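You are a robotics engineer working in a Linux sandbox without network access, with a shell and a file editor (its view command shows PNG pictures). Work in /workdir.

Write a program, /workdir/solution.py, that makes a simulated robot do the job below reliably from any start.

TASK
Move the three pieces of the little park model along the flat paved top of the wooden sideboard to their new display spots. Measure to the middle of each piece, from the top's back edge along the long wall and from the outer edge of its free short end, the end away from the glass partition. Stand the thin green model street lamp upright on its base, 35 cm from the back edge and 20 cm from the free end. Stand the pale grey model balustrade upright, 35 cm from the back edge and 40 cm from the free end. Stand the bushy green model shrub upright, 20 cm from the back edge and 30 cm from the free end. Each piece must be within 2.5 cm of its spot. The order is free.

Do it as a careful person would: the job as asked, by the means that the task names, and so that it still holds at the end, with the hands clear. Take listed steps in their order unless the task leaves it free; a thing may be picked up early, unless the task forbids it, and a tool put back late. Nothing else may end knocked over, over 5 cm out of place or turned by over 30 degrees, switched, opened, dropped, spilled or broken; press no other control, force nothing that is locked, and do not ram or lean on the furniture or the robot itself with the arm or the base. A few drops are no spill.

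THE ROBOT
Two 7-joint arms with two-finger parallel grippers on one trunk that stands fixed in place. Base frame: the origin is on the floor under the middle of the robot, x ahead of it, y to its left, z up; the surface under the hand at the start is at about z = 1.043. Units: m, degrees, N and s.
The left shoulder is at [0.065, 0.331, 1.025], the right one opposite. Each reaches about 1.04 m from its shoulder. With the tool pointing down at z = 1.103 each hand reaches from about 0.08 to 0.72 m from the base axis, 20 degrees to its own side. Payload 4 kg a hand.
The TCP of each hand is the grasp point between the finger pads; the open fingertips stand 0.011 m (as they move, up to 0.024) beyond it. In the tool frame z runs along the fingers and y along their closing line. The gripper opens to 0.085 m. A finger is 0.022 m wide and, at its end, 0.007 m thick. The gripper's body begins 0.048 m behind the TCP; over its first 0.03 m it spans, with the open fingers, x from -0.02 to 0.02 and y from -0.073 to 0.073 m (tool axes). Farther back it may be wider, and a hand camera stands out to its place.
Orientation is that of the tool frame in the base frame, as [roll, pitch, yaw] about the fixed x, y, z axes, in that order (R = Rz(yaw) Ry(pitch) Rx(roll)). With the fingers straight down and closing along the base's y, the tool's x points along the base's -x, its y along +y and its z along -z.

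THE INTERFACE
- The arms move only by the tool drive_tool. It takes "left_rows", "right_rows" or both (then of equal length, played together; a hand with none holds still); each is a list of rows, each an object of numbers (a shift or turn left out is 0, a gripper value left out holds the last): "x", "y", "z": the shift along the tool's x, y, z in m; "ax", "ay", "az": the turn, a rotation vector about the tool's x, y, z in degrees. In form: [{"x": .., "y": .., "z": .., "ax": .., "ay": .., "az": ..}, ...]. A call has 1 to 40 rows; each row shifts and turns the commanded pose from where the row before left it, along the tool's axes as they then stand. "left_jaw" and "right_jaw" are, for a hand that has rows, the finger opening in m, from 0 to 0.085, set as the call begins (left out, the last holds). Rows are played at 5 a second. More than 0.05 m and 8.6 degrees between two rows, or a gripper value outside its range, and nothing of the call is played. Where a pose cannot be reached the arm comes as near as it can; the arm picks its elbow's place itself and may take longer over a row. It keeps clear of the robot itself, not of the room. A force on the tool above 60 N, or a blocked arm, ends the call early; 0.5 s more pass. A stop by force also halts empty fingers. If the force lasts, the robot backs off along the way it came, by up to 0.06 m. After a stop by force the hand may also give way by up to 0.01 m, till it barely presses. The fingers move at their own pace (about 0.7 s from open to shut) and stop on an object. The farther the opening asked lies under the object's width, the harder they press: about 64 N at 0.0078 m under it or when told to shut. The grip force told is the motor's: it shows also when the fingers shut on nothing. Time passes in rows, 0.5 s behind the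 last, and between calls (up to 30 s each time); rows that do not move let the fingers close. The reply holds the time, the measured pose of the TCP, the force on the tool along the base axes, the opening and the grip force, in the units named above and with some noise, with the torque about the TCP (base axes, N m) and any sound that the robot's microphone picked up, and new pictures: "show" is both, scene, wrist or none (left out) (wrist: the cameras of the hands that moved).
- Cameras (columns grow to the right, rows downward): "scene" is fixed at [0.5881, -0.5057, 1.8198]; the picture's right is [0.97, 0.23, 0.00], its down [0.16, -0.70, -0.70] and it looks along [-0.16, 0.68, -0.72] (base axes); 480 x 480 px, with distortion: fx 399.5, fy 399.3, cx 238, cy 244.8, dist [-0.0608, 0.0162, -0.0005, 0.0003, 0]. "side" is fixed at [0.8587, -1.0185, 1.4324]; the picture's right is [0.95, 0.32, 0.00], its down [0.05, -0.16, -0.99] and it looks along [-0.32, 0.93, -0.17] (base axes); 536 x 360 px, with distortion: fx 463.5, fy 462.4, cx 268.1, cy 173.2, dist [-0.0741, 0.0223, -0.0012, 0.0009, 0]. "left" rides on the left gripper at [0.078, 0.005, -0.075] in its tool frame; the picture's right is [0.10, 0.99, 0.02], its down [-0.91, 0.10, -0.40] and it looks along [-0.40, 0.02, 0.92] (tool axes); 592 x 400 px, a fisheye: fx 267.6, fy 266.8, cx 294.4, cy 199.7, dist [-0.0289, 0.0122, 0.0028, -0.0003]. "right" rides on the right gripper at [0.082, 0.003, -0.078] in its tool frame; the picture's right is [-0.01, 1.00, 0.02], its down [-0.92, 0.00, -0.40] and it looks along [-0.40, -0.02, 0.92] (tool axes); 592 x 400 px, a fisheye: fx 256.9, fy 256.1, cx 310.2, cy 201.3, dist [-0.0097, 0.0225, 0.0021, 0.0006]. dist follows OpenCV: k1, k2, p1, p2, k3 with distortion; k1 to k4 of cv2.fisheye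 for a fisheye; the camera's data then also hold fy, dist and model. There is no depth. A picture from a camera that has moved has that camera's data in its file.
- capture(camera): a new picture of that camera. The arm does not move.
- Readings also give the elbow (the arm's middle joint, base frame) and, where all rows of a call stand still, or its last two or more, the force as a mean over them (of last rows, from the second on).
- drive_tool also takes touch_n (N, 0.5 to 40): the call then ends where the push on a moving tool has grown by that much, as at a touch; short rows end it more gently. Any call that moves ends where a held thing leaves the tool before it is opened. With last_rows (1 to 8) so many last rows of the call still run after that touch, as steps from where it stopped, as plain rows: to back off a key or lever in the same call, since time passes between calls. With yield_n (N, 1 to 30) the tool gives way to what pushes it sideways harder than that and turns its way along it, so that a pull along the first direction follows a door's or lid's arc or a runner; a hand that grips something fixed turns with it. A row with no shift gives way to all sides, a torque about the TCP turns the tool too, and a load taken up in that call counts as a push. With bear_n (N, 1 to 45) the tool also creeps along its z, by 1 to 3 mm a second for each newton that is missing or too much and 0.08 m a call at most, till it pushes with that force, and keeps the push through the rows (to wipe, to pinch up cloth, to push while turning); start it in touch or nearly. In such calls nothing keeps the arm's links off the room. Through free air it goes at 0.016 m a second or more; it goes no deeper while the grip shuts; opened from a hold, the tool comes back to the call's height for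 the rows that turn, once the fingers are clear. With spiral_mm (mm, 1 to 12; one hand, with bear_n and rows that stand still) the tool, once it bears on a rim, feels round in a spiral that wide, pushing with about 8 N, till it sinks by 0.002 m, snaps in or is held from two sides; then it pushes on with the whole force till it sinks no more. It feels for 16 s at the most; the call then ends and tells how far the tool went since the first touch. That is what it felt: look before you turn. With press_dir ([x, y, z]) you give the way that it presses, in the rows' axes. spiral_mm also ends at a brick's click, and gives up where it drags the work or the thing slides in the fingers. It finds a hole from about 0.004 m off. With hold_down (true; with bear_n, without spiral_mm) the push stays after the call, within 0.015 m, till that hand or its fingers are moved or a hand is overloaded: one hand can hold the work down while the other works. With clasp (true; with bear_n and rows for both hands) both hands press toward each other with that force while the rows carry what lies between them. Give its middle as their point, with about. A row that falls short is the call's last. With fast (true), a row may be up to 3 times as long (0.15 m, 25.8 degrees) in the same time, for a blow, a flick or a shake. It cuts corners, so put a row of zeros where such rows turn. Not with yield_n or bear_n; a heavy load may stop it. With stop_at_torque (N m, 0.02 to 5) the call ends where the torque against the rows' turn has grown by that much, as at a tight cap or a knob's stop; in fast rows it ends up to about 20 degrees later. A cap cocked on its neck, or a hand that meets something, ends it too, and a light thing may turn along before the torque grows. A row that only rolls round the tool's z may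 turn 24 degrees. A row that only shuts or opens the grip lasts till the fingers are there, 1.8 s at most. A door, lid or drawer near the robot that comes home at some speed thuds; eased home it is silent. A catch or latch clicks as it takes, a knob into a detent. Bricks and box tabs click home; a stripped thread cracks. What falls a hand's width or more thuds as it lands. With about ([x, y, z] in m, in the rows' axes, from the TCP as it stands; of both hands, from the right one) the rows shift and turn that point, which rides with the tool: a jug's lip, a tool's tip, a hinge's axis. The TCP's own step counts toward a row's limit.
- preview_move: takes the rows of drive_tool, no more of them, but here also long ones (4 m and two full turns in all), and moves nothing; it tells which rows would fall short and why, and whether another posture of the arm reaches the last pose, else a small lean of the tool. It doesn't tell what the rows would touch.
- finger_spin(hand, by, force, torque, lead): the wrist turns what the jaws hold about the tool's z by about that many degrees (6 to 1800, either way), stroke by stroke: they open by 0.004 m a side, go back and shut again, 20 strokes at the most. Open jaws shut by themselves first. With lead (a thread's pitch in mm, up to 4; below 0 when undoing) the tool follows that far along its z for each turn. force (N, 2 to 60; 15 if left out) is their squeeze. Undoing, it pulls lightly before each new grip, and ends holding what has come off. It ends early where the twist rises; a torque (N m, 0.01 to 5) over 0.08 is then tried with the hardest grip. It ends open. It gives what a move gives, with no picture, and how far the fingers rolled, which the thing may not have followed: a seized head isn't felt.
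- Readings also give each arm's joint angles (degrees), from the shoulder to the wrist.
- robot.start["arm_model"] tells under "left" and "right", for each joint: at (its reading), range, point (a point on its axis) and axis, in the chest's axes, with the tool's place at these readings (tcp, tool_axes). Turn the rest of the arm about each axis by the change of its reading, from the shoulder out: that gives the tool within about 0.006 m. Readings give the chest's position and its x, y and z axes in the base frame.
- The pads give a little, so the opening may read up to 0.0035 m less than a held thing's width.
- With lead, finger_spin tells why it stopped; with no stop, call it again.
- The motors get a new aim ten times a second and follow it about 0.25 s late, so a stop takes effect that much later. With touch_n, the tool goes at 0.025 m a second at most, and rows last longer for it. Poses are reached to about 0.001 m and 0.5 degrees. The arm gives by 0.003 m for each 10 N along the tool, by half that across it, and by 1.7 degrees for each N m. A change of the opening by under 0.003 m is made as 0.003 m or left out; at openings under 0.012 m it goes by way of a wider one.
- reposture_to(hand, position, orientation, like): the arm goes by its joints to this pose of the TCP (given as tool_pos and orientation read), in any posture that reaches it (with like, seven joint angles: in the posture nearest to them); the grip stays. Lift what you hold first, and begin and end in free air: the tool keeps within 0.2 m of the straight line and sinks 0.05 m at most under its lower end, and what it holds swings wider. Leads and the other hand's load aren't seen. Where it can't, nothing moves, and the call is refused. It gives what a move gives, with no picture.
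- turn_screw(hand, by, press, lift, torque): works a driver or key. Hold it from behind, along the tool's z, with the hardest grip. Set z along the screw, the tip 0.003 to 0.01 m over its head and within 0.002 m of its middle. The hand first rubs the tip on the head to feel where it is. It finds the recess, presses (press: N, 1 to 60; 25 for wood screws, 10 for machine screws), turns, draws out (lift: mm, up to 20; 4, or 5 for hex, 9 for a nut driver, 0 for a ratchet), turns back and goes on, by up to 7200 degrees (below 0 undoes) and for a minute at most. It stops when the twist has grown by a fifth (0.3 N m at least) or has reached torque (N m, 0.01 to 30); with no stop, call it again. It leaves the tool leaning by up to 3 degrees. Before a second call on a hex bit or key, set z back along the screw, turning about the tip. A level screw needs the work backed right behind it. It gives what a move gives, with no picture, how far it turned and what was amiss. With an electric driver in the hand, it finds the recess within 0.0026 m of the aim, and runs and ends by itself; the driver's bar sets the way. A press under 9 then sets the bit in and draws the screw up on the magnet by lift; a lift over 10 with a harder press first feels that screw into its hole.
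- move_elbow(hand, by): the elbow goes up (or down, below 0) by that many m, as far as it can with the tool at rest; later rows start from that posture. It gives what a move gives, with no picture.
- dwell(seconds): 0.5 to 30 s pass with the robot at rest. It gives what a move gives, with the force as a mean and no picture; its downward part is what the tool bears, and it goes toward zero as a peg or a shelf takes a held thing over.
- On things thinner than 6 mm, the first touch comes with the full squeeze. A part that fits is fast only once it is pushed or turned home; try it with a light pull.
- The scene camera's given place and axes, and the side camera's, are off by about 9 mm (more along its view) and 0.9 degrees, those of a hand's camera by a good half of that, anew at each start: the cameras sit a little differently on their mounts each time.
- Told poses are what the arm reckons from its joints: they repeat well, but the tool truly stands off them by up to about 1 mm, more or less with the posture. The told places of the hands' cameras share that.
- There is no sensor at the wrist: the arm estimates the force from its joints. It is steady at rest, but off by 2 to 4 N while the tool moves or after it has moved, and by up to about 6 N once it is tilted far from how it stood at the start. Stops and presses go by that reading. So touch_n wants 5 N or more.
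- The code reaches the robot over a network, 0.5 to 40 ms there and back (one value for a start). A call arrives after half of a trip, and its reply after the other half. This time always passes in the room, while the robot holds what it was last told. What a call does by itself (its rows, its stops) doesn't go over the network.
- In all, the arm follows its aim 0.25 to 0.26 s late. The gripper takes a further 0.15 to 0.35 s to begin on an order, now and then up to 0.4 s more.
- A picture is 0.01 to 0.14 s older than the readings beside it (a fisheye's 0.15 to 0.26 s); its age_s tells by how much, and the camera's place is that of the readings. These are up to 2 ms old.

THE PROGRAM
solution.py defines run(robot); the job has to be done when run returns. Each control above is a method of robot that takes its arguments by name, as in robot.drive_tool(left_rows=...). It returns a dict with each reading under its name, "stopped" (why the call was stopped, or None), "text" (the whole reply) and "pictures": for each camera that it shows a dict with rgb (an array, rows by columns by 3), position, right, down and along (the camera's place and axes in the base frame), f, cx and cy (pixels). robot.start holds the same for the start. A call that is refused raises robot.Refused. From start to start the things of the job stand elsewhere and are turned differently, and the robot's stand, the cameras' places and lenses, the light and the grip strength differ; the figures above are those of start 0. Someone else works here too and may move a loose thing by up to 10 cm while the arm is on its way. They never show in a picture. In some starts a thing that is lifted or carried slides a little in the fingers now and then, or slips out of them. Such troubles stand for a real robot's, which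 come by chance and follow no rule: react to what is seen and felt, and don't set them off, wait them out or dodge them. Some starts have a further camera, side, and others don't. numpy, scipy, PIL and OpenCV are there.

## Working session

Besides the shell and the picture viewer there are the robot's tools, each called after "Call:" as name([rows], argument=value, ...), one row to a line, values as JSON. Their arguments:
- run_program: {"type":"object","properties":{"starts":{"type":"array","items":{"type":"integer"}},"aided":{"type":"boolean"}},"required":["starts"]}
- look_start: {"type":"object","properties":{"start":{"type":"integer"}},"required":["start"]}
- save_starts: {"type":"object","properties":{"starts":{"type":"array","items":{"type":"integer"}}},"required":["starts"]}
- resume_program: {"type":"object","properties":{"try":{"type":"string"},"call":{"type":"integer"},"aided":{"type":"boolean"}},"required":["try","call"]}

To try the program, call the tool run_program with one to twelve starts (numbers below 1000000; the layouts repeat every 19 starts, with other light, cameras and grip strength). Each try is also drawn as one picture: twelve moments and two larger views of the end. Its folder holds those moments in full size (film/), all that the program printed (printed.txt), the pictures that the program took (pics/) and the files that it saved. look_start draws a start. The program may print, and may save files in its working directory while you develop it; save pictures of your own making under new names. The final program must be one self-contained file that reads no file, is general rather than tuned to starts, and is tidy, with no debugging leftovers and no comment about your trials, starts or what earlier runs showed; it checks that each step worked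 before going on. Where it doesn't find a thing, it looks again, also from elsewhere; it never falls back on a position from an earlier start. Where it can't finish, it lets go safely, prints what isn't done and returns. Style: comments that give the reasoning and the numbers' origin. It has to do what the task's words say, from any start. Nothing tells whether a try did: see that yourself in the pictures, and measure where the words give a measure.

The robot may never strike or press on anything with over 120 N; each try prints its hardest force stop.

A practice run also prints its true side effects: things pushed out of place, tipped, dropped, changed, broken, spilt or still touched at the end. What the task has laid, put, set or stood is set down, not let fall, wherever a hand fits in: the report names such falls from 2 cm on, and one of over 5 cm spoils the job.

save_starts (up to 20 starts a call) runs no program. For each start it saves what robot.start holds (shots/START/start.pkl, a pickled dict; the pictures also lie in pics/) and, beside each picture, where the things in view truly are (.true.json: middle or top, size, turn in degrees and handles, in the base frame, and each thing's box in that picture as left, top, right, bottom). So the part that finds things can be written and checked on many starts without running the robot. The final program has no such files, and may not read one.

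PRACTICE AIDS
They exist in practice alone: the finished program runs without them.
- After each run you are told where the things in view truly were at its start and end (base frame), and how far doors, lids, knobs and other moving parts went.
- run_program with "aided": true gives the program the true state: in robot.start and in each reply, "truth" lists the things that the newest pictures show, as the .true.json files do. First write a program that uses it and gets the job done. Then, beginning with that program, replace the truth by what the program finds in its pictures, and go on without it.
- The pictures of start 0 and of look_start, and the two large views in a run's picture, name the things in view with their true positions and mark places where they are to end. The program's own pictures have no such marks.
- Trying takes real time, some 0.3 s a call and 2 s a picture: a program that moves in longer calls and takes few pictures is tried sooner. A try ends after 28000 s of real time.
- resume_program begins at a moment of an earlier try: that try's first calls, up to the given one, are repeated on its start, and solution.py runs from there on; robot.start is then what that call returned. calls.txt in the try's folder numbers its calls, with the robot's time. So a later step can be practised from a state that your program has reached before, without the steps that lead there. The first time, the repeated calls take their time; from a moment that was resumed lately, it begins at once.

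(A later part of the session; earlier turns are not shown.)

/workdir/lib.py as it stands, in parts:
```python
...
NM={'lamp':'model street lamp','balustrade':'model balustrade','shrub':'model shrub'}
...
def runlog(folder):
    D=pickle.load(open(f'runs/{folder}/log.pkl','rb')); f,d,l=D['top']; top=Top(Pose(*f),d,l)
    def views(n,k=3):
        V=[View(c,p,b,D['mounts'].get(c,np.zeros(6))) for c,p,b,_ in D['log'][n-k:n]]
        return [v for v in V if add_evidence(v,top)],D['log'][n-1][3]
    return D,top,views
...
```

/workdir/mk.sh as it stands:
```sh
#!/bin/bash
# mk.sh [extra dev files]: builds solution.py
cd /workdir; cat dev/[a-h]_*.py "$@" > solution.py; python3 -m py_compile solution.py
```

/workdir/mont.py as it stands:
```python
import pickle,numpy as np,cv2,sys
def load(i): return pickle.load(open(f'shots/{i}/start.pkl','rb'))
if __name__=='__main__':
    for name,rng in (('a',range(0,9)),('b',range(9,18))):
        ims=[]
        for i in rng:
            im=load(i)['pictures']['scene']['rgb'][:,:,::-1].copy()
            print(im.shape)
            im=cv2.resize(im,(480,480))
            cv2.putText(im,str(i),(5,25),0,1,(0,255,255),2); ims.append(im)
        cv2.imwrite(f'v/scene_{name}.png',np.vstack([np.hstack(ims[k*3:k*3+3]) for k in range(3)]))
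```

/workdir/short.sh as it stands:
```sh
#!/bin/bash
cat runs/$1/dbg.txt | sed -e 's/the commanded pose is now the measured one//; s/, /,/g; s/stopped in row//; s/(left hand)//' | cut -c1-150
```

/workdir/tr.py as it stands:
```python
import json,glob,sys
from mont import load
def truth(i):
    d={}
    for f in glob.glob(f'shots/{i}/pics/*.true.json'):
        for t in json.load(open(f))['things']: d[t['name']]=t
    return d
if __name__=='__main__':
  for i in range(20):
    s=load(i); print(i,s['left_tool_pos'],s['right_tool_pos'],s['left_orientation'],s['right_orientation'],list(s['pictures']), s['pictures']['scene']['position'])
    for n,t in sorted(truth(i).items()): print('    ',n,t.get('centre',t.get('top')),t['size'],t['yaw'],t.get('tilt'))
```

```bash
cd /workdir && for r in runs/021_*; do echo $r; grep -E "MOVE|TROUBLE|ELBOW|nfold|FINAL|False|LOST|UNSEEN|STOP" $r/dbg.txt | cut -c1-140; done
```

```text
runs/021_start104
  unfolded right 7.1 [-54, -10, 6, 88, -63, 104, 84]
  unfolded left 16.3 [0, -25, 8, 90, -14, 62, 20]
MOVE lamp left z0.137 c1.2 t45  rel-150 h-27>-45 n2
MOVE balustrade left z0.064 c0.5 t30  rel90 h15>-30 n2
MOVE shrub left z0.057 c7.7 t52  rel160 h15>-20 n3
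  [65] t171 shru LOST
FINAL [('lamp', 3, 0), ('balu', 2, 0), ('shru', 1, 0)]
ELBOW 1 stray 0.17 gap 0.162 [-0.11  0.16  1.26] [0.41 0.44 1.45]
ELBOW 0 stray 0.211 gap 0.628 [-0.04 -0.36  1.4 ] [ 0.25 -0.15  1.44]
runs/021_start107
  unfolded right 7.0 [-63, -10, -1, 88, -64, 106, 85]
  unfolded left 16.2 [1, -25, 9, 90, -13, 61, 19]
MOVE lamp left z0.137 c4.0 t35  rel-140 h4>-35 n3
MOVE balustrade left z0.064 c0.6 t20  rel80 h27>-25 n2
  TROUBLE the balustrade is not where it was
MOVE balustrade left z0.064 c1.5 t40  rel100 h47>-20 n2
MOVE shrub left z0.057 c15.1 t60  rel130 h66>-5 n3
FINAL [('lamp', 3, 0), ('balu', 3, 0), ('shru', 1, 0)]
ELBOW 1 stray 0.099 gap 0.172 [-0.12  0.21  1.33] [0.35 0.39 1.45]
ELBOW 0 stray 0.24 gap 0.672 [-0.04 -0.37  1.39] [ 0.23 -0.13  1.44]
runs/021_start26
  unfolded right 15.7 [-57, -10, 4, 88, -63, 105, 84]
  unfolded left 25.9 [1, -24, 9, 90, -14, 62, 19]
MOVE lamp left z0.137 c5.8 t35  rel150 h80>-45 n3
MOVE balustrade left z0.064 c0.8 t20  rel90 h22>-15 n3
MOVE shrub left z0.057 c3.1 t35  rel-180 h-28>-30 n3
FINAL [('lamp', 4, 0), ('balu', 6, 0), ('shru', 3, 0)]
ELBOW 1 stray 0.099 gap 0.233 [-0.12  0.22  1.34] [0.31 0.39 1.45]
ELBOW 0 stray 0.226 gap 0.632 [-0.04 -0.39  1.39] [ 0.26 -0.14  1.45]
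runs/021_start380017
  unfolded right 15.5 [-51, -10, 8, 88, -62, 104, 84]
  unfolded left 24.8 [0, -24, 8, 90, -14, 62, 20]
MOVE lamp left z0.137 c6.3 t45  rel-130 h-3>-40 n3
  TROUBLE the lamp has slid in the fingers
MOVE balustrade left z0.064 c0.2 t20  rel90 h40>-15 n2
  STOP stopped in row 5 (left hand): the held thing left the tool; the commanded pose is now the measured one w0.014 f0.0 []
  TROUBLE the left hand did not arrive: stopped in row 5 (left hand): the held thing left the tool; the commanded pose is now the measured o
MOVE lamp left z0.137 c8.7 t75  rel-50 h73>-50 n3
  STOP stopped in row 4 (left hand): the held thing left the tool; the commanded pose is now the measured one w0.0173 f1.5 []
  TROUBLE the left hand did not arrive: stopped in row 4 (left hand): the held thing left the tool; the commanded pose is now the measured o
MOVE balustrade left z0.064 c1.2 t40  rel70 h-5>-20 n2
MOVE shrub left z0.057 c2.4 t45  rel110 h-33>-25 n2
MOVE lamp left z0.137 c10.3 t65  rel-50 h67>-20 n3
  STOP stopped in row 7 (left hand): the held thing left the tool; the commanded pose is now the measured one w0.0189 f0.1 []
  TROUBLE the left hand did not arrive: stopped in row 7 (left hand): the held thing left the tool; the commanded pose is now the measured o
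MOVE lamp left z0.06 c12.1 t52  rel90 h-111>-60 n3
  [128] hand UNSEEN e[3, -1, 1] y-170 l91/92 low18 w0.0129 f55.9
  [131] hand UNSEEN e[4, -1, 2] y-168 l68/70 low18 w0.0129 f55.4
  [134] hand UNSEEN e[4, 0, 2] y-168 l44/48 low18 w0.0129 f55.8
FINAL [('lamp', 2, 0), ('balu', 1, 0), ('shru', 0, 0)]
ELBOW 1 stray 0.08 gap 0.095 [-0.11  0.2   1.28] [0.39 0.51 1.45]
ELBOW 0 stray 0.198 gap 0.701 [-0.04 -0.38  1.4 ] [ 0.24 -0.16  1.45]
runs/021_start380021
  unfolded right 9.3 [-52, -11, 8, 89, -63, 104, 84]
  unfolded left 20.3 [1, -24, 9, 90, -13, 62, 20]
MOVE lamp left z0.137 c3.1 t25  rel-150 h-29>-30 n2
MOVE balustrade left z0.064 c0.3 t20  rel90 h42>-15 n2
MOVE shrub left z0.057 c0.6 t25  rel-70 h8>-25 n2
FINAL [('lamp', 4, 0), ('balu', 2, 0), ('shru', 1, 0)]
ELBOW 1 stray 0.101 gap 0.241 [-0.12  0.22  1.36] [0.31 0.4  1.45]
ELBOW 0 stray 0.184 gap 0.644 [-0.04 -0.38  1.4 ] [ 0.24 -0.16  1.44]
runs/021_start56
  unfolded right 6.8 [-56, -10, 5, 88, -63, 105, 84]
  unfolded left 15.6 [1, -24, 9, 90, -13, 62, 19]
MOVE lamp left z0.137 c3.1 t35  rel30 h-23>-45 n3
MOVE balustrade left z0.064 c0.6 t20  rel80 h11>-25 n2
MOVE shrub left z0.057 c22.8 t60  rel-80 h74>-80 n3
FINAL [('lamp', 3, 0), ('balu', 3, 0), ('shru', 2, 0)]
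ELBOW 1 stray 0.139 gap 0.14 [-0.11  0.2   1.26] [0.4  0.45 1.45]
ELBOW 0 stray 0.208 gap 0.601 [-0.04 -0.36  1.4 ] [ 0.25 -0.15  1.45]
```

```bash
cd /workdir && ./short.sh 021_start380017 | tail -32; ./short.sh 021_start104 | grep -B3 -A3 LOST; python3 - <<'E'
from lib import *
D,top,views=runlog('021_start380017')
for n in range(104,126,3):
    t=D['log'][n-1][3][NM['lamp']]; print(n,t['centre'],t['yaw'],t['tilt'])
E
```

```text
  [92] hand  e[-1,1,0] y-1 l0/0 low17 w0.0621 f29.1
  [95] hand  e[-1,1,-1] y-1 l0/0 low15 w0.0621 f29.6
  [98] hand  e[-1,0,-1] y-1 l0/0 low17 w0.0621 f30.1
  lowered 2.2 True [-0.5,0.4,4.0]
  [101] t247 shru e[-2,1,1] y0 l0/0 q0.70 | balu e[-2,0,2] y1 l0/0 q0.54
MOVE lamp left z0.137 c10.3 t65  rel-50 h67>-20 n3
  REACH True [19,44,38,38,32,72,-66] [0.3408,0.2411,1.325]
  [104] t259 lamp e[-2,-2,2] y179 l0/0 q0.75
  [107] t262 lamp e[-1,-3,2] y179 l0/0 q0.78
  [110] t267 lamp e[-1,-2,2] y179 l0/0 q0.62
  grip w0.0253 f31.9 q [9,51,27,36,39,67,-71]
  [113] hand  e[-2,0,1] y-179 l0/1 low17 w0.0253 f32.1
  STOP  7 : the held thing left the tool;  w0.0189 f0.1 []
  [116] t278 lamp e[-1,0,0] y180 l91/92 q0.56
  TROUBLE the left hand did not arrive:  7 : the held thing left the tool; 
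MOVE lamp left z0.06 c12.1 t52  rel90 h-111>-60 n3
  REACH True [8,32,-3,37,42,99,112] [0.278,0.3039,1.384]
  [119] t291 lamp e[0,1,0] y179 l91/92 q0.70
  [122] t294 lamp e[0,1,0] y179 l91/92 q0.75
  [125] t298 lamp e[-2,1,0] y-180 l91/92 q0.63
  grip w0.0129 f55.2 q [4,49,-2,39,41,81,103]
  [128] hand UNSEEN e[3,-1,1] y-170 l91/92 low18 w0.0129 f55.9
  [131] hand UNSEEN e[4,-1,2] y-168 l68/70 low18 w0.0129 f55.4
  [134] hand UNSEEN e[4,0,2] y-168 l44/48 low18 w0.0129 f55.8
  [137] hand  e[0,0,-1] y178 l26/26 low17 w0.0129 f55.5
  [140] hand  e[-1,-1,1] y175 l10/10 low16 w0.0129 f55.7
  lowered -0.5 True [-0.5,2.3,3.6]
  [143] t331 lamp e[-1,0,2] y179 l0/0 q0.74
  [146] t337 shru e[-2,1,1] y0 l0/0 q0.69 | balu e[-1,0,2] y0 l0/0 q0.89 | lamp e[-1,0,2] y179 l0/0 q0.69
FINAL [('lamp',2,0),('balu',1,0),('shru',0,0)]
ELBOW 1 stray 0.08 gap 0.095 [-0.11  0.2   1.28] [0.39 0.51 1.45]
ELBOW 0 stray 0.198 gap 0.701 [-0.04 -0.38  1.4 ] [ 0.24 -0.16  1.45]
  REACH True [-4,37,1,37,11,55,-14] [0.312,0.351,1.3611]
  [59] t164 shru e[-1,1,1] y1 l0/0 q0.64
  [62] t167 shru e[-2,1,1] y0 l0/0 q0.57
  [65] t171 shru LOST
  grip w0.0575 f31.1 q [-4,56,2,29,10,44,-15]
  [68] hand  e[-2,0,0] y0 l0/0 low17 w0.0575 f30.6
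  [71] hand  e[-2,0,1] y-1 l0/0 low17 w0.0575 f31.0
104 [0.807, 0.583, 1.119] -60.0 0
107 [0.807, 0.583, 1.119] -60.0 0
110 [0.807, 0.583, 1.119] -60.0 0
113 [0.807, 0.582, 1.137] -60.0 1
116 [0.764, 0.451, 1.057] -11.0 92
119 [0.764, 0.451, 1.057] -11.0 92
122 [0.764, 0.451, 1.057] -11.0 92
125 [0.764, 0.451, 1.057] -11.0 92
```

View /workdir/runs/021_start380017/film.png

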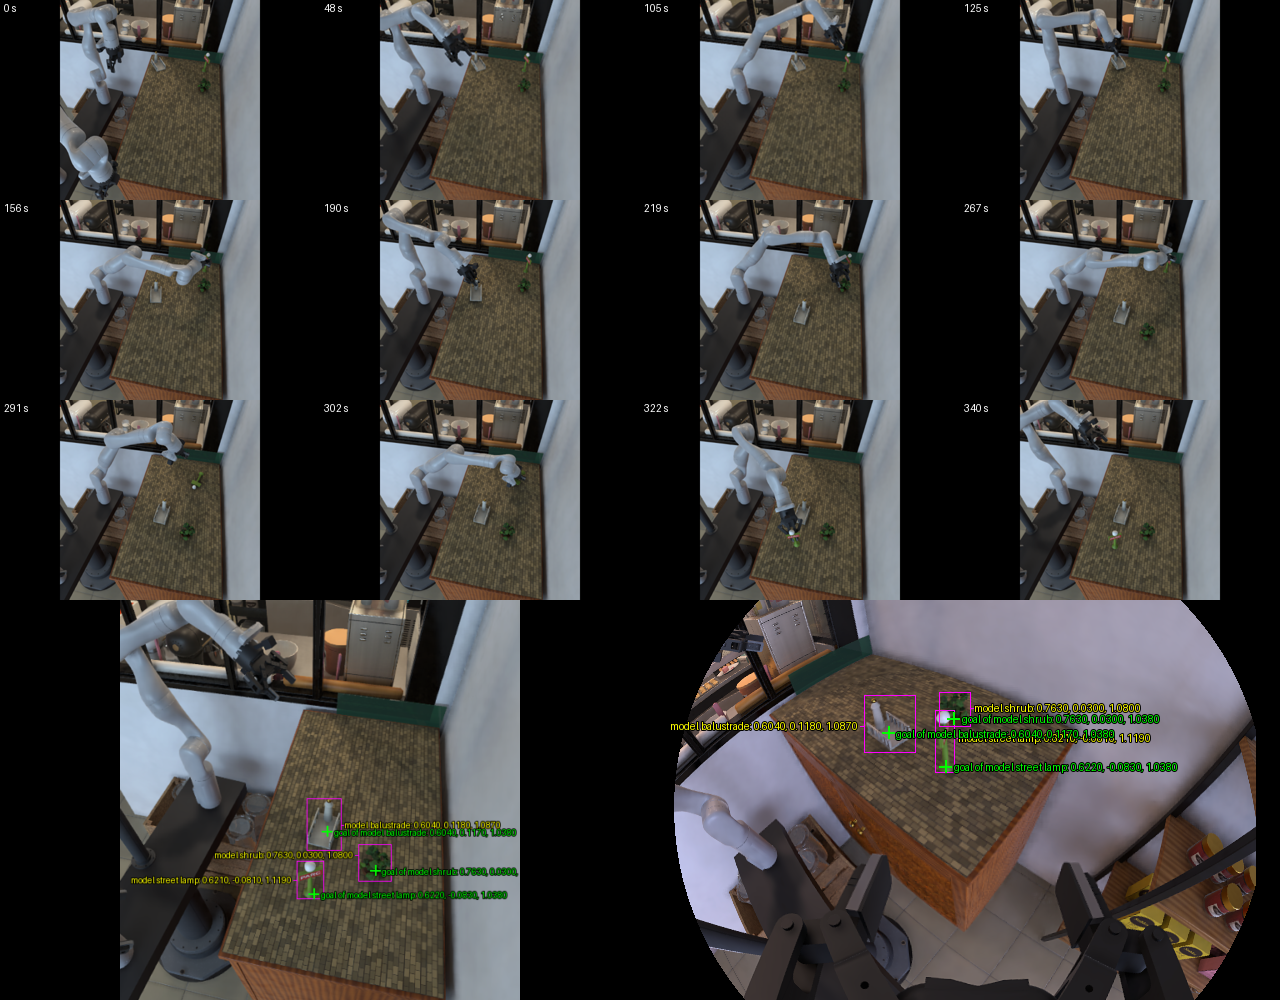

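```bash
cd /workdir && ./mk.sh && wc -l solution.py && awk 'length>120' solution.py | head && python -m pyflakes solution.py 2>&1 | head; cat meas.py
```

```text
1342 solution.py
python3.13: No module named pyflakes
# measure: lines "start lx ly lz  tx ty tyaw  bx by bz  sx sy sz"
import sys,numpy as np
for l in sys.stdin:
    v=l.split()
    if not v: continue
    s=v[0]; v=np.array(v[1:],float); a=np.radians(v[4]+90); R=np.array([[np.cos(a),-np.sin(a)],[np.sin(a),np.cos(a)]])
    print(s,[round(1e3*float(np.linalg.norm((p-v[2:4])@R-g))) for p,g in ((v[0:2],(-.1,-.08)),(v[5:7],(-.1,.12)),(v[7:9],(.05,.02)))])
```

```bash
cd /workdir && sed -n 1,420p solution.py
```

```text
"""Move the lamp, balustrade and shrub of the park model to their display spots.

1. Both hand cameras survey the sideboard. Matching its paving between the
   pictures corrects the cameras' mounts and gives the top's height; the outline
   of the paving gives the edges from which the spots are measured.
2. Each piece is located by fitting a simple solid model to its colours.
3. A search over grasps and routes picks the move that keeps best clear of the
   walls and the other pieces. The piece is seen again just before the grasp,
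   carried low, set down by touch and measured once more where it stands.

Lengths are in metres, angles in degrees, places in the robot's base frame.
"""
import itertools
from collections import namedtuple

import cv2
import numpy as np
from scipy.optimize import least_squares, minimize
from scipy.spatial.distance import cdist
from scipy.spatial.transform import Rotation

# The task's spots: distance from the back edge, distance from the free end.
SPOTS = {"lamp": (0.35, 0.20), "balustrade": (0.35, 0.40), "shrub": (0.20, 0.30)}
TOLERANCE = 0.025

HANDS = ("left", "right")
UP = np.array([0.0, 0.0, 1.0])


class Trouble(Exception):
    """A step did not work; the message says what was seen or felt."""


# ---------------------------------------------------------------- geometry

def turn(axis, degrees):
    """Rotation matrix about a unit axis."""
    return cv2.Rodrigues(np.asarray(axis, float) * np.radians(degrees))[0]


def unit(vector):
    return vector / np.linalg.norm(vector, axis=-1, keepdims=True)


def bearing(vector):
    return np.degrees(np.arctan2(vector[1], vector[0]))


def wrap(degrees):
    return (degrees + 180) % 360 - 180


class Pose(namedtuple("Pose", "p R")):
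    """A frame: its origin p, and its axes as the columns of R."""

    def carry(self, points):
        """Points of this frame, expressed in the parent frame."""
        return np.asarray(points) @ self.R.T + self.p

    def local(self, points):
        """Points of the parent frame, expressed in this frame."""
        return (np.asarray(points) - self.p) @ self.R

    def times(self, other):
        return Pose(self.carry(other.p), self.R @ other.R)

    def inverse(self):
        return Pose(-self.p @ self.R, self.R.T)

    def shifted(self, by):
        return Pose(self.p + by, self.R)

    def backed(self, distance):
        """The tool drawn back along its fingers."""
        return self.shifted(-distance * self.R[:, 2])

    def turn_to(self, other):
        """Rotation vector, in degrees and own axes, that leads to the other pose."""
        return np.degrees(Rotation.from_matrix(self.R.T @ other.R).as_rotvec())

    def steps_to(self, other, step, angle):
        """Evenly spaced poses on the straight way to the other, which is the last."""
        spin = self.turn_to(other)
        count = max(np.linalg.norm(other.p - self.p) / step, np.linalg.norm(spin) / angle, 1)
        shares = np.linspace(0, 1, int(np.ceil(count)) + 1)[1:]
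        return [Pose(self.p + s * (other.p - self.p), self.R @ turn(spin, s)) for s in shares]


def attitude(heading, tilt):
    """Tool axes with the jaws closing level and the fingers swung from straight
    down toward the heading by the tilt. The camera is then on the upper side."""
    return turn(UP, heading) @ turn([0, 1, 0], -tilt) @ np.diag([1.0, -1.0, -1.0])


def chain(start, end, radius, count):
    """Balls (x, y, z, radius) in a row, to stand for a rod."""
    return np.column_stack([np.linspace(start, end, count), np.full(count, radius)])


def placed(pose, balls):
    return np.column_stack([pose.carry(balls[:, :3]), balls[:, 3]])


# ---------------------------------------------------------------- the robot's shape

OPEN = 0.085


def fingertip(opening):
    """How far the fingertips stand beyond the TCP: they swing on an arc from
    0.011 when open to 0.024 when shut."""
    return 0.024 - 0.013 * (opening / OPEN) ** 2


def hand_balls(opening):
    """The hand as balls in the tool frame: the fingers from the gripper's data,
    the parts behind them as measured in the fixed cameras' pictures."""
    half, tip = opening / 2, fingertip(opening)
    balls = []
    for side in (-1, 1):
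        balls += [(x, side * (half + 0.004), tip - back, 0.006)
                  for x in (-0.006, 0.006) for back in (0.005, 0.015)]
        balls += [(0, side * (half + 0.008), tip - 0.028, 0.012),
                  (0, side * (half + 0.014), tip - 0.047, 0.016),
                  (0, side * (half / 2 + 0.031), -0.062, 0.021),  # outer finger link
                  (0, side * (half / 2 + 0.010), -0.062, 0.017),  # inner finger link
                  (0, side * 0.047, -0.090, 0.022),               # knuckle
                  (-0.042, side * 0.012, -0.107, 0.026),          # box opposite the camera
                  (0.072, side * 0.022, -0.135, 0.036)]           # housing behind the camera
    balls += [(0, 0, -0.090, 0.038), (0.088, 0, -0.087, 0.029)]   # palm, camera
    return np.vstack([balls, chain([0, 0, -0.125], [0, 0, -0.31], 0.048, 6)])


OPEN_HAND = hand_balls(OPEN)


def link_balls(shoulder, elbow, wrist):
    return np.vstack([chain(shoulder, elbow, 0.055, 9), chain(elbow, wrist, 0.055, 8)])


def tool_pose(reading, hand):
    axes = Rotation.from_euler("xyz", reading[hand + "_orientation"], degrees=True).as_matrix()
    return Pose(np.array(reading[hand + "_tool_pos"], float), axes)


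class Arm:
    """An arm's link lengths, from the arm model that the robot reports."""

    def __init__(self, start, hand):
        model = start["arm_model"][hand]
        chest = Pose(np.array(start["chest position"]), np.array(start["chest axes"]).T)
        shoulder, elbow, wrist = chest.carry([model["point"][k] for k in (1, 3, 5)])
        self.hand, self.shoulder = hand, shoulder
        self.upper = np.linalg.norm(elbow - shoulder)
        self.fore = np.linalg.norm(wrist - elbow)
        self.tool = np.linalg.norm(chest.carry(model["tcp"]) - wrist)

    def high_elbow(self, wrist):
        """The highest place that the elbow can take with the wrist there."""
        span = np.linalg.norm(wrist - self.shoulder)
        out = (wrist - self.shoulder) / span
        along = (span ** 2 + self.upper ** 2 - self.fore ** 2) / (2 * span)
        return self.shoulder + along * out + np.sqrt(max(0, self.upper ** 2 - along ** 2)) * unit(UP - out[2] * out)

    def balls(self, reading):
        """Arm and hand as they stand at a reading."""
        pose = tool_pose(reading, self.hand)
        links = link_balls(self.shoulder, reading[self.hand + "_elbow"], pose.backed(self.tool).p)
        return np.vstack([placed(pose, hand_balls(reading[self.hand + "_grip_width"])), links])


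# ---------------------------------------------------------------- pictures

class View:
    """One picture with its lens, its camera's place and the robot's parts in it."""

    def __init__(self, camera, picture, robot_balls, mount=np.zeros(6)):
        self.camera, self.picture, self.robot_balls = camera, picture, robot_balls
        self.rgb = np.ascontiguousarray(picture["rgb"])
        axes = np.column_stack([picture[k] for k in ("right", "down", "along")])
        self.told = Pose(np.array(picture["position"], float), Rotation.from_matrix(axes).as_matrix())
        self.focal = np.array([picture["f"], picture.get("fy", picture["f"])])
        self.centre = np.array([picture["cx"], picture["cy"]])
        self.dist = np.array(picture.get("dist", np.zeros(5)), float)
        self.fisheye = picture.get("model") == "fisheye"
        self.remount(mount)

    def pose_with(self, mount):
        """The camera's frame after a correction: a shift and a rotation vector."""
        return self.told.times(Pose(mount[:3], turn(mount[3:], 1)))

    def remount(self, mount):
        """Apply a correction, and mark the pixels that show the room, not the robot."""
        self.pose = self.pose_with(mount)
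        rows, cols = self.rgb.shape[:2]
        coarse = np.stack(np.meshgrid(np.arange(1.5, cols, 4), np.arange(1.5, rows, 4)), -1)
        rays = self.rays(coarse)
        centres = self.pose.local(self.robot_balls[:, :3])
        ranges = np.linalg.norm(centres, axis=1)
        radii = self.robot_balls[:, 3] * 1.15 + 0.002  # the balls fit the parts only roughly
        apart = ranges > radii + 0.04                  # leaves out the camera's own housing
        cones = np.sqrt(1 - (radii[apart] / ranges[apart]) ** 2)
        free = (rays @ unit(centres[apart]).T < cones).all(-1)
        if self.fisheye:  # its picture is black outside a circle as wide as the frame
            free &= np.linalg.norm(coarse - self.centre, axis=-1) < cols / 2 - 12
        self.free = cv2.resize(free.astype(np.float32), (cols, rows)) > 0.75
        self.sight = cv2.resize((rays @ self.pose.R.T).astype(np.float32), (cols, rows))

    def rays(self, pixels):
        """Unit lines of sight through the pixels, in the camera's axes."""
        flat = ((pixels - self.centre) / self.focal).reshape(-1, 1, 2)
        undistort = cv2.fisheye.undistortPoints if self.fisheye else cv2.undistortPoints
        ideal = undistort(flat, np.eye(3), self.dist).reshape(pixels.shape)
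        return unit(np.concatenate([ideal, np.ones_like(ideal[..., :1])], -1))

    def project(self, points):
        x, y, z = np.moveaxis(self.pose.local(points), -1, 0)
        k = self.dist
        if self.fisheye:
            off_axis = np.hypot(x, y) + 1e-9
            angle = np.minimum(np.arctan2(off_axis, z), 1.6)
            a2 = angle ** 2
            gain = angle * (1 + a2 * (k[0] + a2 * (k[1] + a2 * (k[2] + a2 * k[3])))) / off_axis
            u, v = x * gain, y * gain
        else:
            x, y = x / np.maximum(z, 0.01), y / np.maximum(z, 0.01)
            r2 = np.minimum(x * x + y * y, 2)  # the polynomial only holds within the frame
            gain = 1 + r2 * (k[0] + r2 * (k[1] + r2 * k[4]))
            u = x * gain + 2 * k[2] * x * y + k[3] * (r2 + 2 * x * x)
            v = y * gain + 2 * k[3] * x * y + k[2] * (r2 + 2 * y * y)
        return np.stack([u, v], -1) * self.focal + self.centre

    def sample(self, points, *layers):
        """Values of picture-sized layers at a 2-D grid of points; 0 outside the frame."""
        pixels = self.project(points).astype(np.float32)
        return [cv2.remap(layer.astype(np.float32), pixels, None, cv2.INTER_LINEAR) for layer in layers]


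def on_level(origin, sight, height):
    """Where lines of sight meet a level plane (far away for those that rise)."""
    return origin + sight * (height - origin[2]) / np.minimum(sight[..., 2:], -1e-3)


def level_grid(xs, ys, height):
    return np.stack(np.broadcast_arrays(xs[:, None], ys[None, :], height), -1)


# ---------------------------------------------------------------- calibration

ROUGH_HEIGHT = 1.043  # from the robot's description; only the first guess of the fit
CELL = 0.002          # plan-view resolution: several cells to a paving stone
PLAN_X = np.arange(0.15, 1.15, CELL)  # all that the arms can reach, and a margin
PLAN_Y = np.arange(-0.65, 0.95, CELL)


def paving_matches(views, height, reach):
    """Patches of the level plane that two pictures share, as rays in each camera.
    They are sought within `reach` cells of where the cameras' places put them."""
    grid = level_grid(PLAN_X, PLAN_Y, height)
    half = 14  # a patch spans a dozen stones: enough to tell it from its neighbours
    wide = half + reach
    plans = []
    for view in views:
        grey, free = view.sample(grid, np.log(view.rgb.mean(-1) + 8), view.free)
        detail = cv2.GaussianBlur(grey, (0, 0), 1) - cv2.GaussianBlur(grey, (0, 0), 8)
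        whole = cv2.erode((free > 0.99).astype(np.uint8), np.ones((2 * half + 5,) * 2, np.uint8))
        plans.append((view, detail, whole))
    matches = []
    for (one, detail1, whole1), (two, detail2, whole2) in itertools.combinations(plans, 2):
        pairs = []
        for i, j in itertools.product(range(wide, len(PLAN_X) - wide, 25), range(wide, len(PLAN_Y) - wide, 25)):
            if not (whole1[i, j] and whole2[i, j]):
                continue
            fit = cv2.matchTemplate(detail2[i - wide:i + wide + 1, j - wide:j + wide + 1],
                                    detail1[i - half:i + half + 1, j - half:j + half + 1], cv2.TM_CCOEFF_NORMED)
            a, b = np.unravel_index(fit.argmax(), fit.shape)
            if fit[a, b] < 0.75 or min(a, b) == 0 or max(a, b) == 2 * reach:
                continue
            before, after = fit[[a - 1, a], [b, b - 1]], fit[[a + 1, a], [b, b + 1]]
            between = (after - before) / (2 * (2 * fit[a, b] - before - after) + 1e-6)  # parabola's peak
            shift = (np.array([a, b]) - reach + between) * CELL
            pairs.append((grid[i, j], grid[i, j] + np.append(shift, 0)))
        if len(pairs) >= 5:
            here, there = np.swapaxes(pairs, 0, 1)
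            matches.append((one, one.rays(one.project(here)), two, two.rays(two.project(there))))
    return matches


def calibrate(views):
    """Fit the cameras' mount errors and the top's height so that all pictures agree
    on the paving. Returns the mounts, the height and the points that agree."""
    cameras = sorted({view.camera for view in views})
    # The stated mount errors keep what the pictures leave open near zero.
    spread = np.concatenate([np.repeat((0.005, 0.5) if c in HANDS else (0.009, 0.9), 3) for c in cameras] + [[0.02]])

    def unpack(scaled):
        values = scaled * spread
        return dict(zip(cameras, values[:-1].reshape(-1, 6))), ROUGH_HEIGHT + values[-1]

    def landings(scaled, matches):
        mounts, height = unpack(scaled)
        poses = {view: view.pose_with(mounts[view.camera]) for view in views}
        return [np.vstack([on_level(poses[m[k]].p, m[k + 1] @ poses[m[k]].R.T, height) for m in matches])
                for k in (0, 2)]

    def misfit(scaled, matches, noise):
        here, there = landings(scaled, matches)
        return np.concatenate([(here - there)[:, :2].ravel() / noise, scaled])

    scaled, height = np.zeros(len(spread)), ROUGH_HEIGHT
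    # The raw errors add up to some 4 cm, more far off; the second round takes in those parts too.
    for reach, noise in ((25, 0.004), (16, 0.003), (4, 0.0015)):
        matches = paving_matches(views, height, reach)
        if not matches:
            raise Trouble("no paving is seen in two pictures")
        scaled = least_squares(misfit, scaled, args=(matches, noise), loss="soft_l1").x
        mounts, height = unpack(scaled)
        for view in views:
            view.remount(mounts[view.camera])
    here, there = landings(scaled, matches)
    agree = np.linalg.norm(here - there, axis=1) < 0.004  # the arms' own errors leave 1 to 2 mm
    if agree.sum() < 100 or agree.mean() < 0.5:
        raise Trouble("the pictures do not agree on the paving")
    return mounts, height, here[agree]


# ---------------------------------------------------------------- colours and the top

def ramp(value, zero, one):
    return np.clip((value - zero) / (one - zero), 0, 1)


def relative_colours(view, paved_points):
    """Log ratios red/green and blue/green, and log brightness, all counted from the
    paving's own: that takes out each camera's colour cast and exposure."""
    logs = np.log(cv2.GaussianBlur(view.rgb.astype(np.float32), (0, 0), 0.7) + 8)
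    samples, free = view.sample(paved_points[None], logs, view.free)
    if (free > 0.9).sum() < 20:
        return None
    red, green, blue = np.moveaxis(logs - np.median(samples[free > 0.9], axis=0), -1, 0)
    return red - green, blue - green, green


class Top:
    """The sideboard's top. Its frame lies at the paving's corner between the back
    edge and the free end, x toward the wall (the paving has x < 0), y toward the
    partition."""

    # Measured in plan views of the sideboard, outward from the paving's outline.
    BACK_RIM, END_RIM = 0.005, 0.011  # the wooden rim, whose outer edges the task means
    WALL, PARTITION = 0.010, 0.022
    UPSTAND, UPSTAND_HEIGHT, UPSTAND_LENGTH = 0.002, 0.100, 0.41  # green glass at the far end

    def __init__(self, frame, depth, length):
        self.frame, self.depth, self.length, self.height = frame, depth, length, frame.p[2]

    def grid(self, cell, inset=0.0):
        return self.frame.carry(level_grid(np.arange(inset - self.depth, -inset, cell),
                                           np.arange(inset, self.length - inset, cell), 0.0))

    def spot(self, from_back, from_end):
        return self.frame.carry([self.BACK_RIM - from_back, from_end - self.END_RIM, 0])

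    def measure(self, point):
        x, y, _ = self.frame.local(point)
        return self.BACK_RIM - x, y + self.END_RIM

    def inset(self, points):
        """How far inside the paving's outline the points lie."""
        x, y, _ = np.moveaxis(self.frame.local(points), -1, 0)
        return np.minimum(np.minimum(-x, x + self.depth), np.minimum(y, self.length - y))

    def is_backdrop(self, origin, sight):
        """Which lines of sight end on the paving or on the green upstand."""
        start, along = self.frame.local(origin), sight @ self.frame.R
        x, _, z = np.moveaxis(start + along * (self.length - start[1]) / np.maximum(along[..., 1:2], 1e-3), -1, 0)
        upstand = (-self.UPSTAND_LENGTH + 0.02 < x) & (x < -0.01) & (-0.01 < z) & (z < self.UPSTAND_HEIGHT - 0.01)
        return upstand | (self.inset(on_level(origin, sight, self.height)) > 0.004)

    def wall_gap(self, balls):
        """Each ball's distance from the wall, the partition and the upstand."""
        x, y, z = np.moveaxis(self.frame.local(balls[..., :3]), -1, 0)
        outside = np.array([-self.UPSTAND_LENGTH - x, self.length + self.UPSTAND - y, z - self.UPSTAND_HEIGHT])
        upstand = np.linalg.norm(np.maximum(outside, 0), axis=0)
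        return np.minimum(np.minimum(self.WALL - x, self.length + self.PARTITION - y), upstand) - balls[..., 3]


def find_top(views, height, paved_points):
    """Fit a rectangle to the part of the plane that has the paving's colour."""
    grid = level_grid(PLAN_X, PLAN_Y, height)
    votes, weights = np.zeros(grid.shape[:2]), np.full(grid.shape[:2], 1e-6)
    for view in views:
        colours = relative_colours(view, paved_points)
        if colours is None:
            continue
        red, blue, light = colours
        paving = ramp(abs(red), 0.14, 0.08) * ramp(abs(blue), 0.20, 0.12) * ramp(light, -1.1, -0.8)
        paved, free = view.sample(grid, paving, view.free)
        weight = free / np.linalg.norm(grid - view.pose.p, axis=-1) ** 3  # pixels to a cell
        votes += weight * paved
        weights += weight
    mask = cv2.morphologyEx((votes > weights / 2).astype(np.uint8), cv2.MORPH_OPEN, np.ones((11, 11), np.uint8))
    contours = cv2.findContours(mask, cv2.RETR_EXTERNAL, cv2.CHAIN_APPROX_NONE)[0]
    if not contours:
        raise Trouble("the paved top is not found")
    cols, rows = max(contours, key=cv2.contourArea)[:, 0].T
    # Where the pictures end, the outline is no edge of the top.
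    seen = cv2.erode((weights > 0.1).astype(np.uint8), np.ones((9, 9), np.uint8))[rows, cols] > 0
    outline = grid[rows, cols][seen]
    if len(outline) < 100:
        raise Trouble("the top's edges are not in view")

    def offsets(fit):
        x, y, _ = (outline @ turn(UP, fit[0])).T
        return np.abs([x - fit[1], y - fit[2], x - fit[3], y - fit[4]])

    angle = (cv2.minAreaRect(outline[:, :2].astype(np.float32))[2] + 45) % 90 - 45  # the robot faces the wall
    bounds = np.percentile((outline @ turn(UP, angle))[:, :2], [5, 95], axis=0)
    fit = least_squares(lambda f: offsets(f).min(0), np.append(angle, bounds), loss="cauchy", f_scale=0.002).x
    angle, front, end, back, far = fit
```

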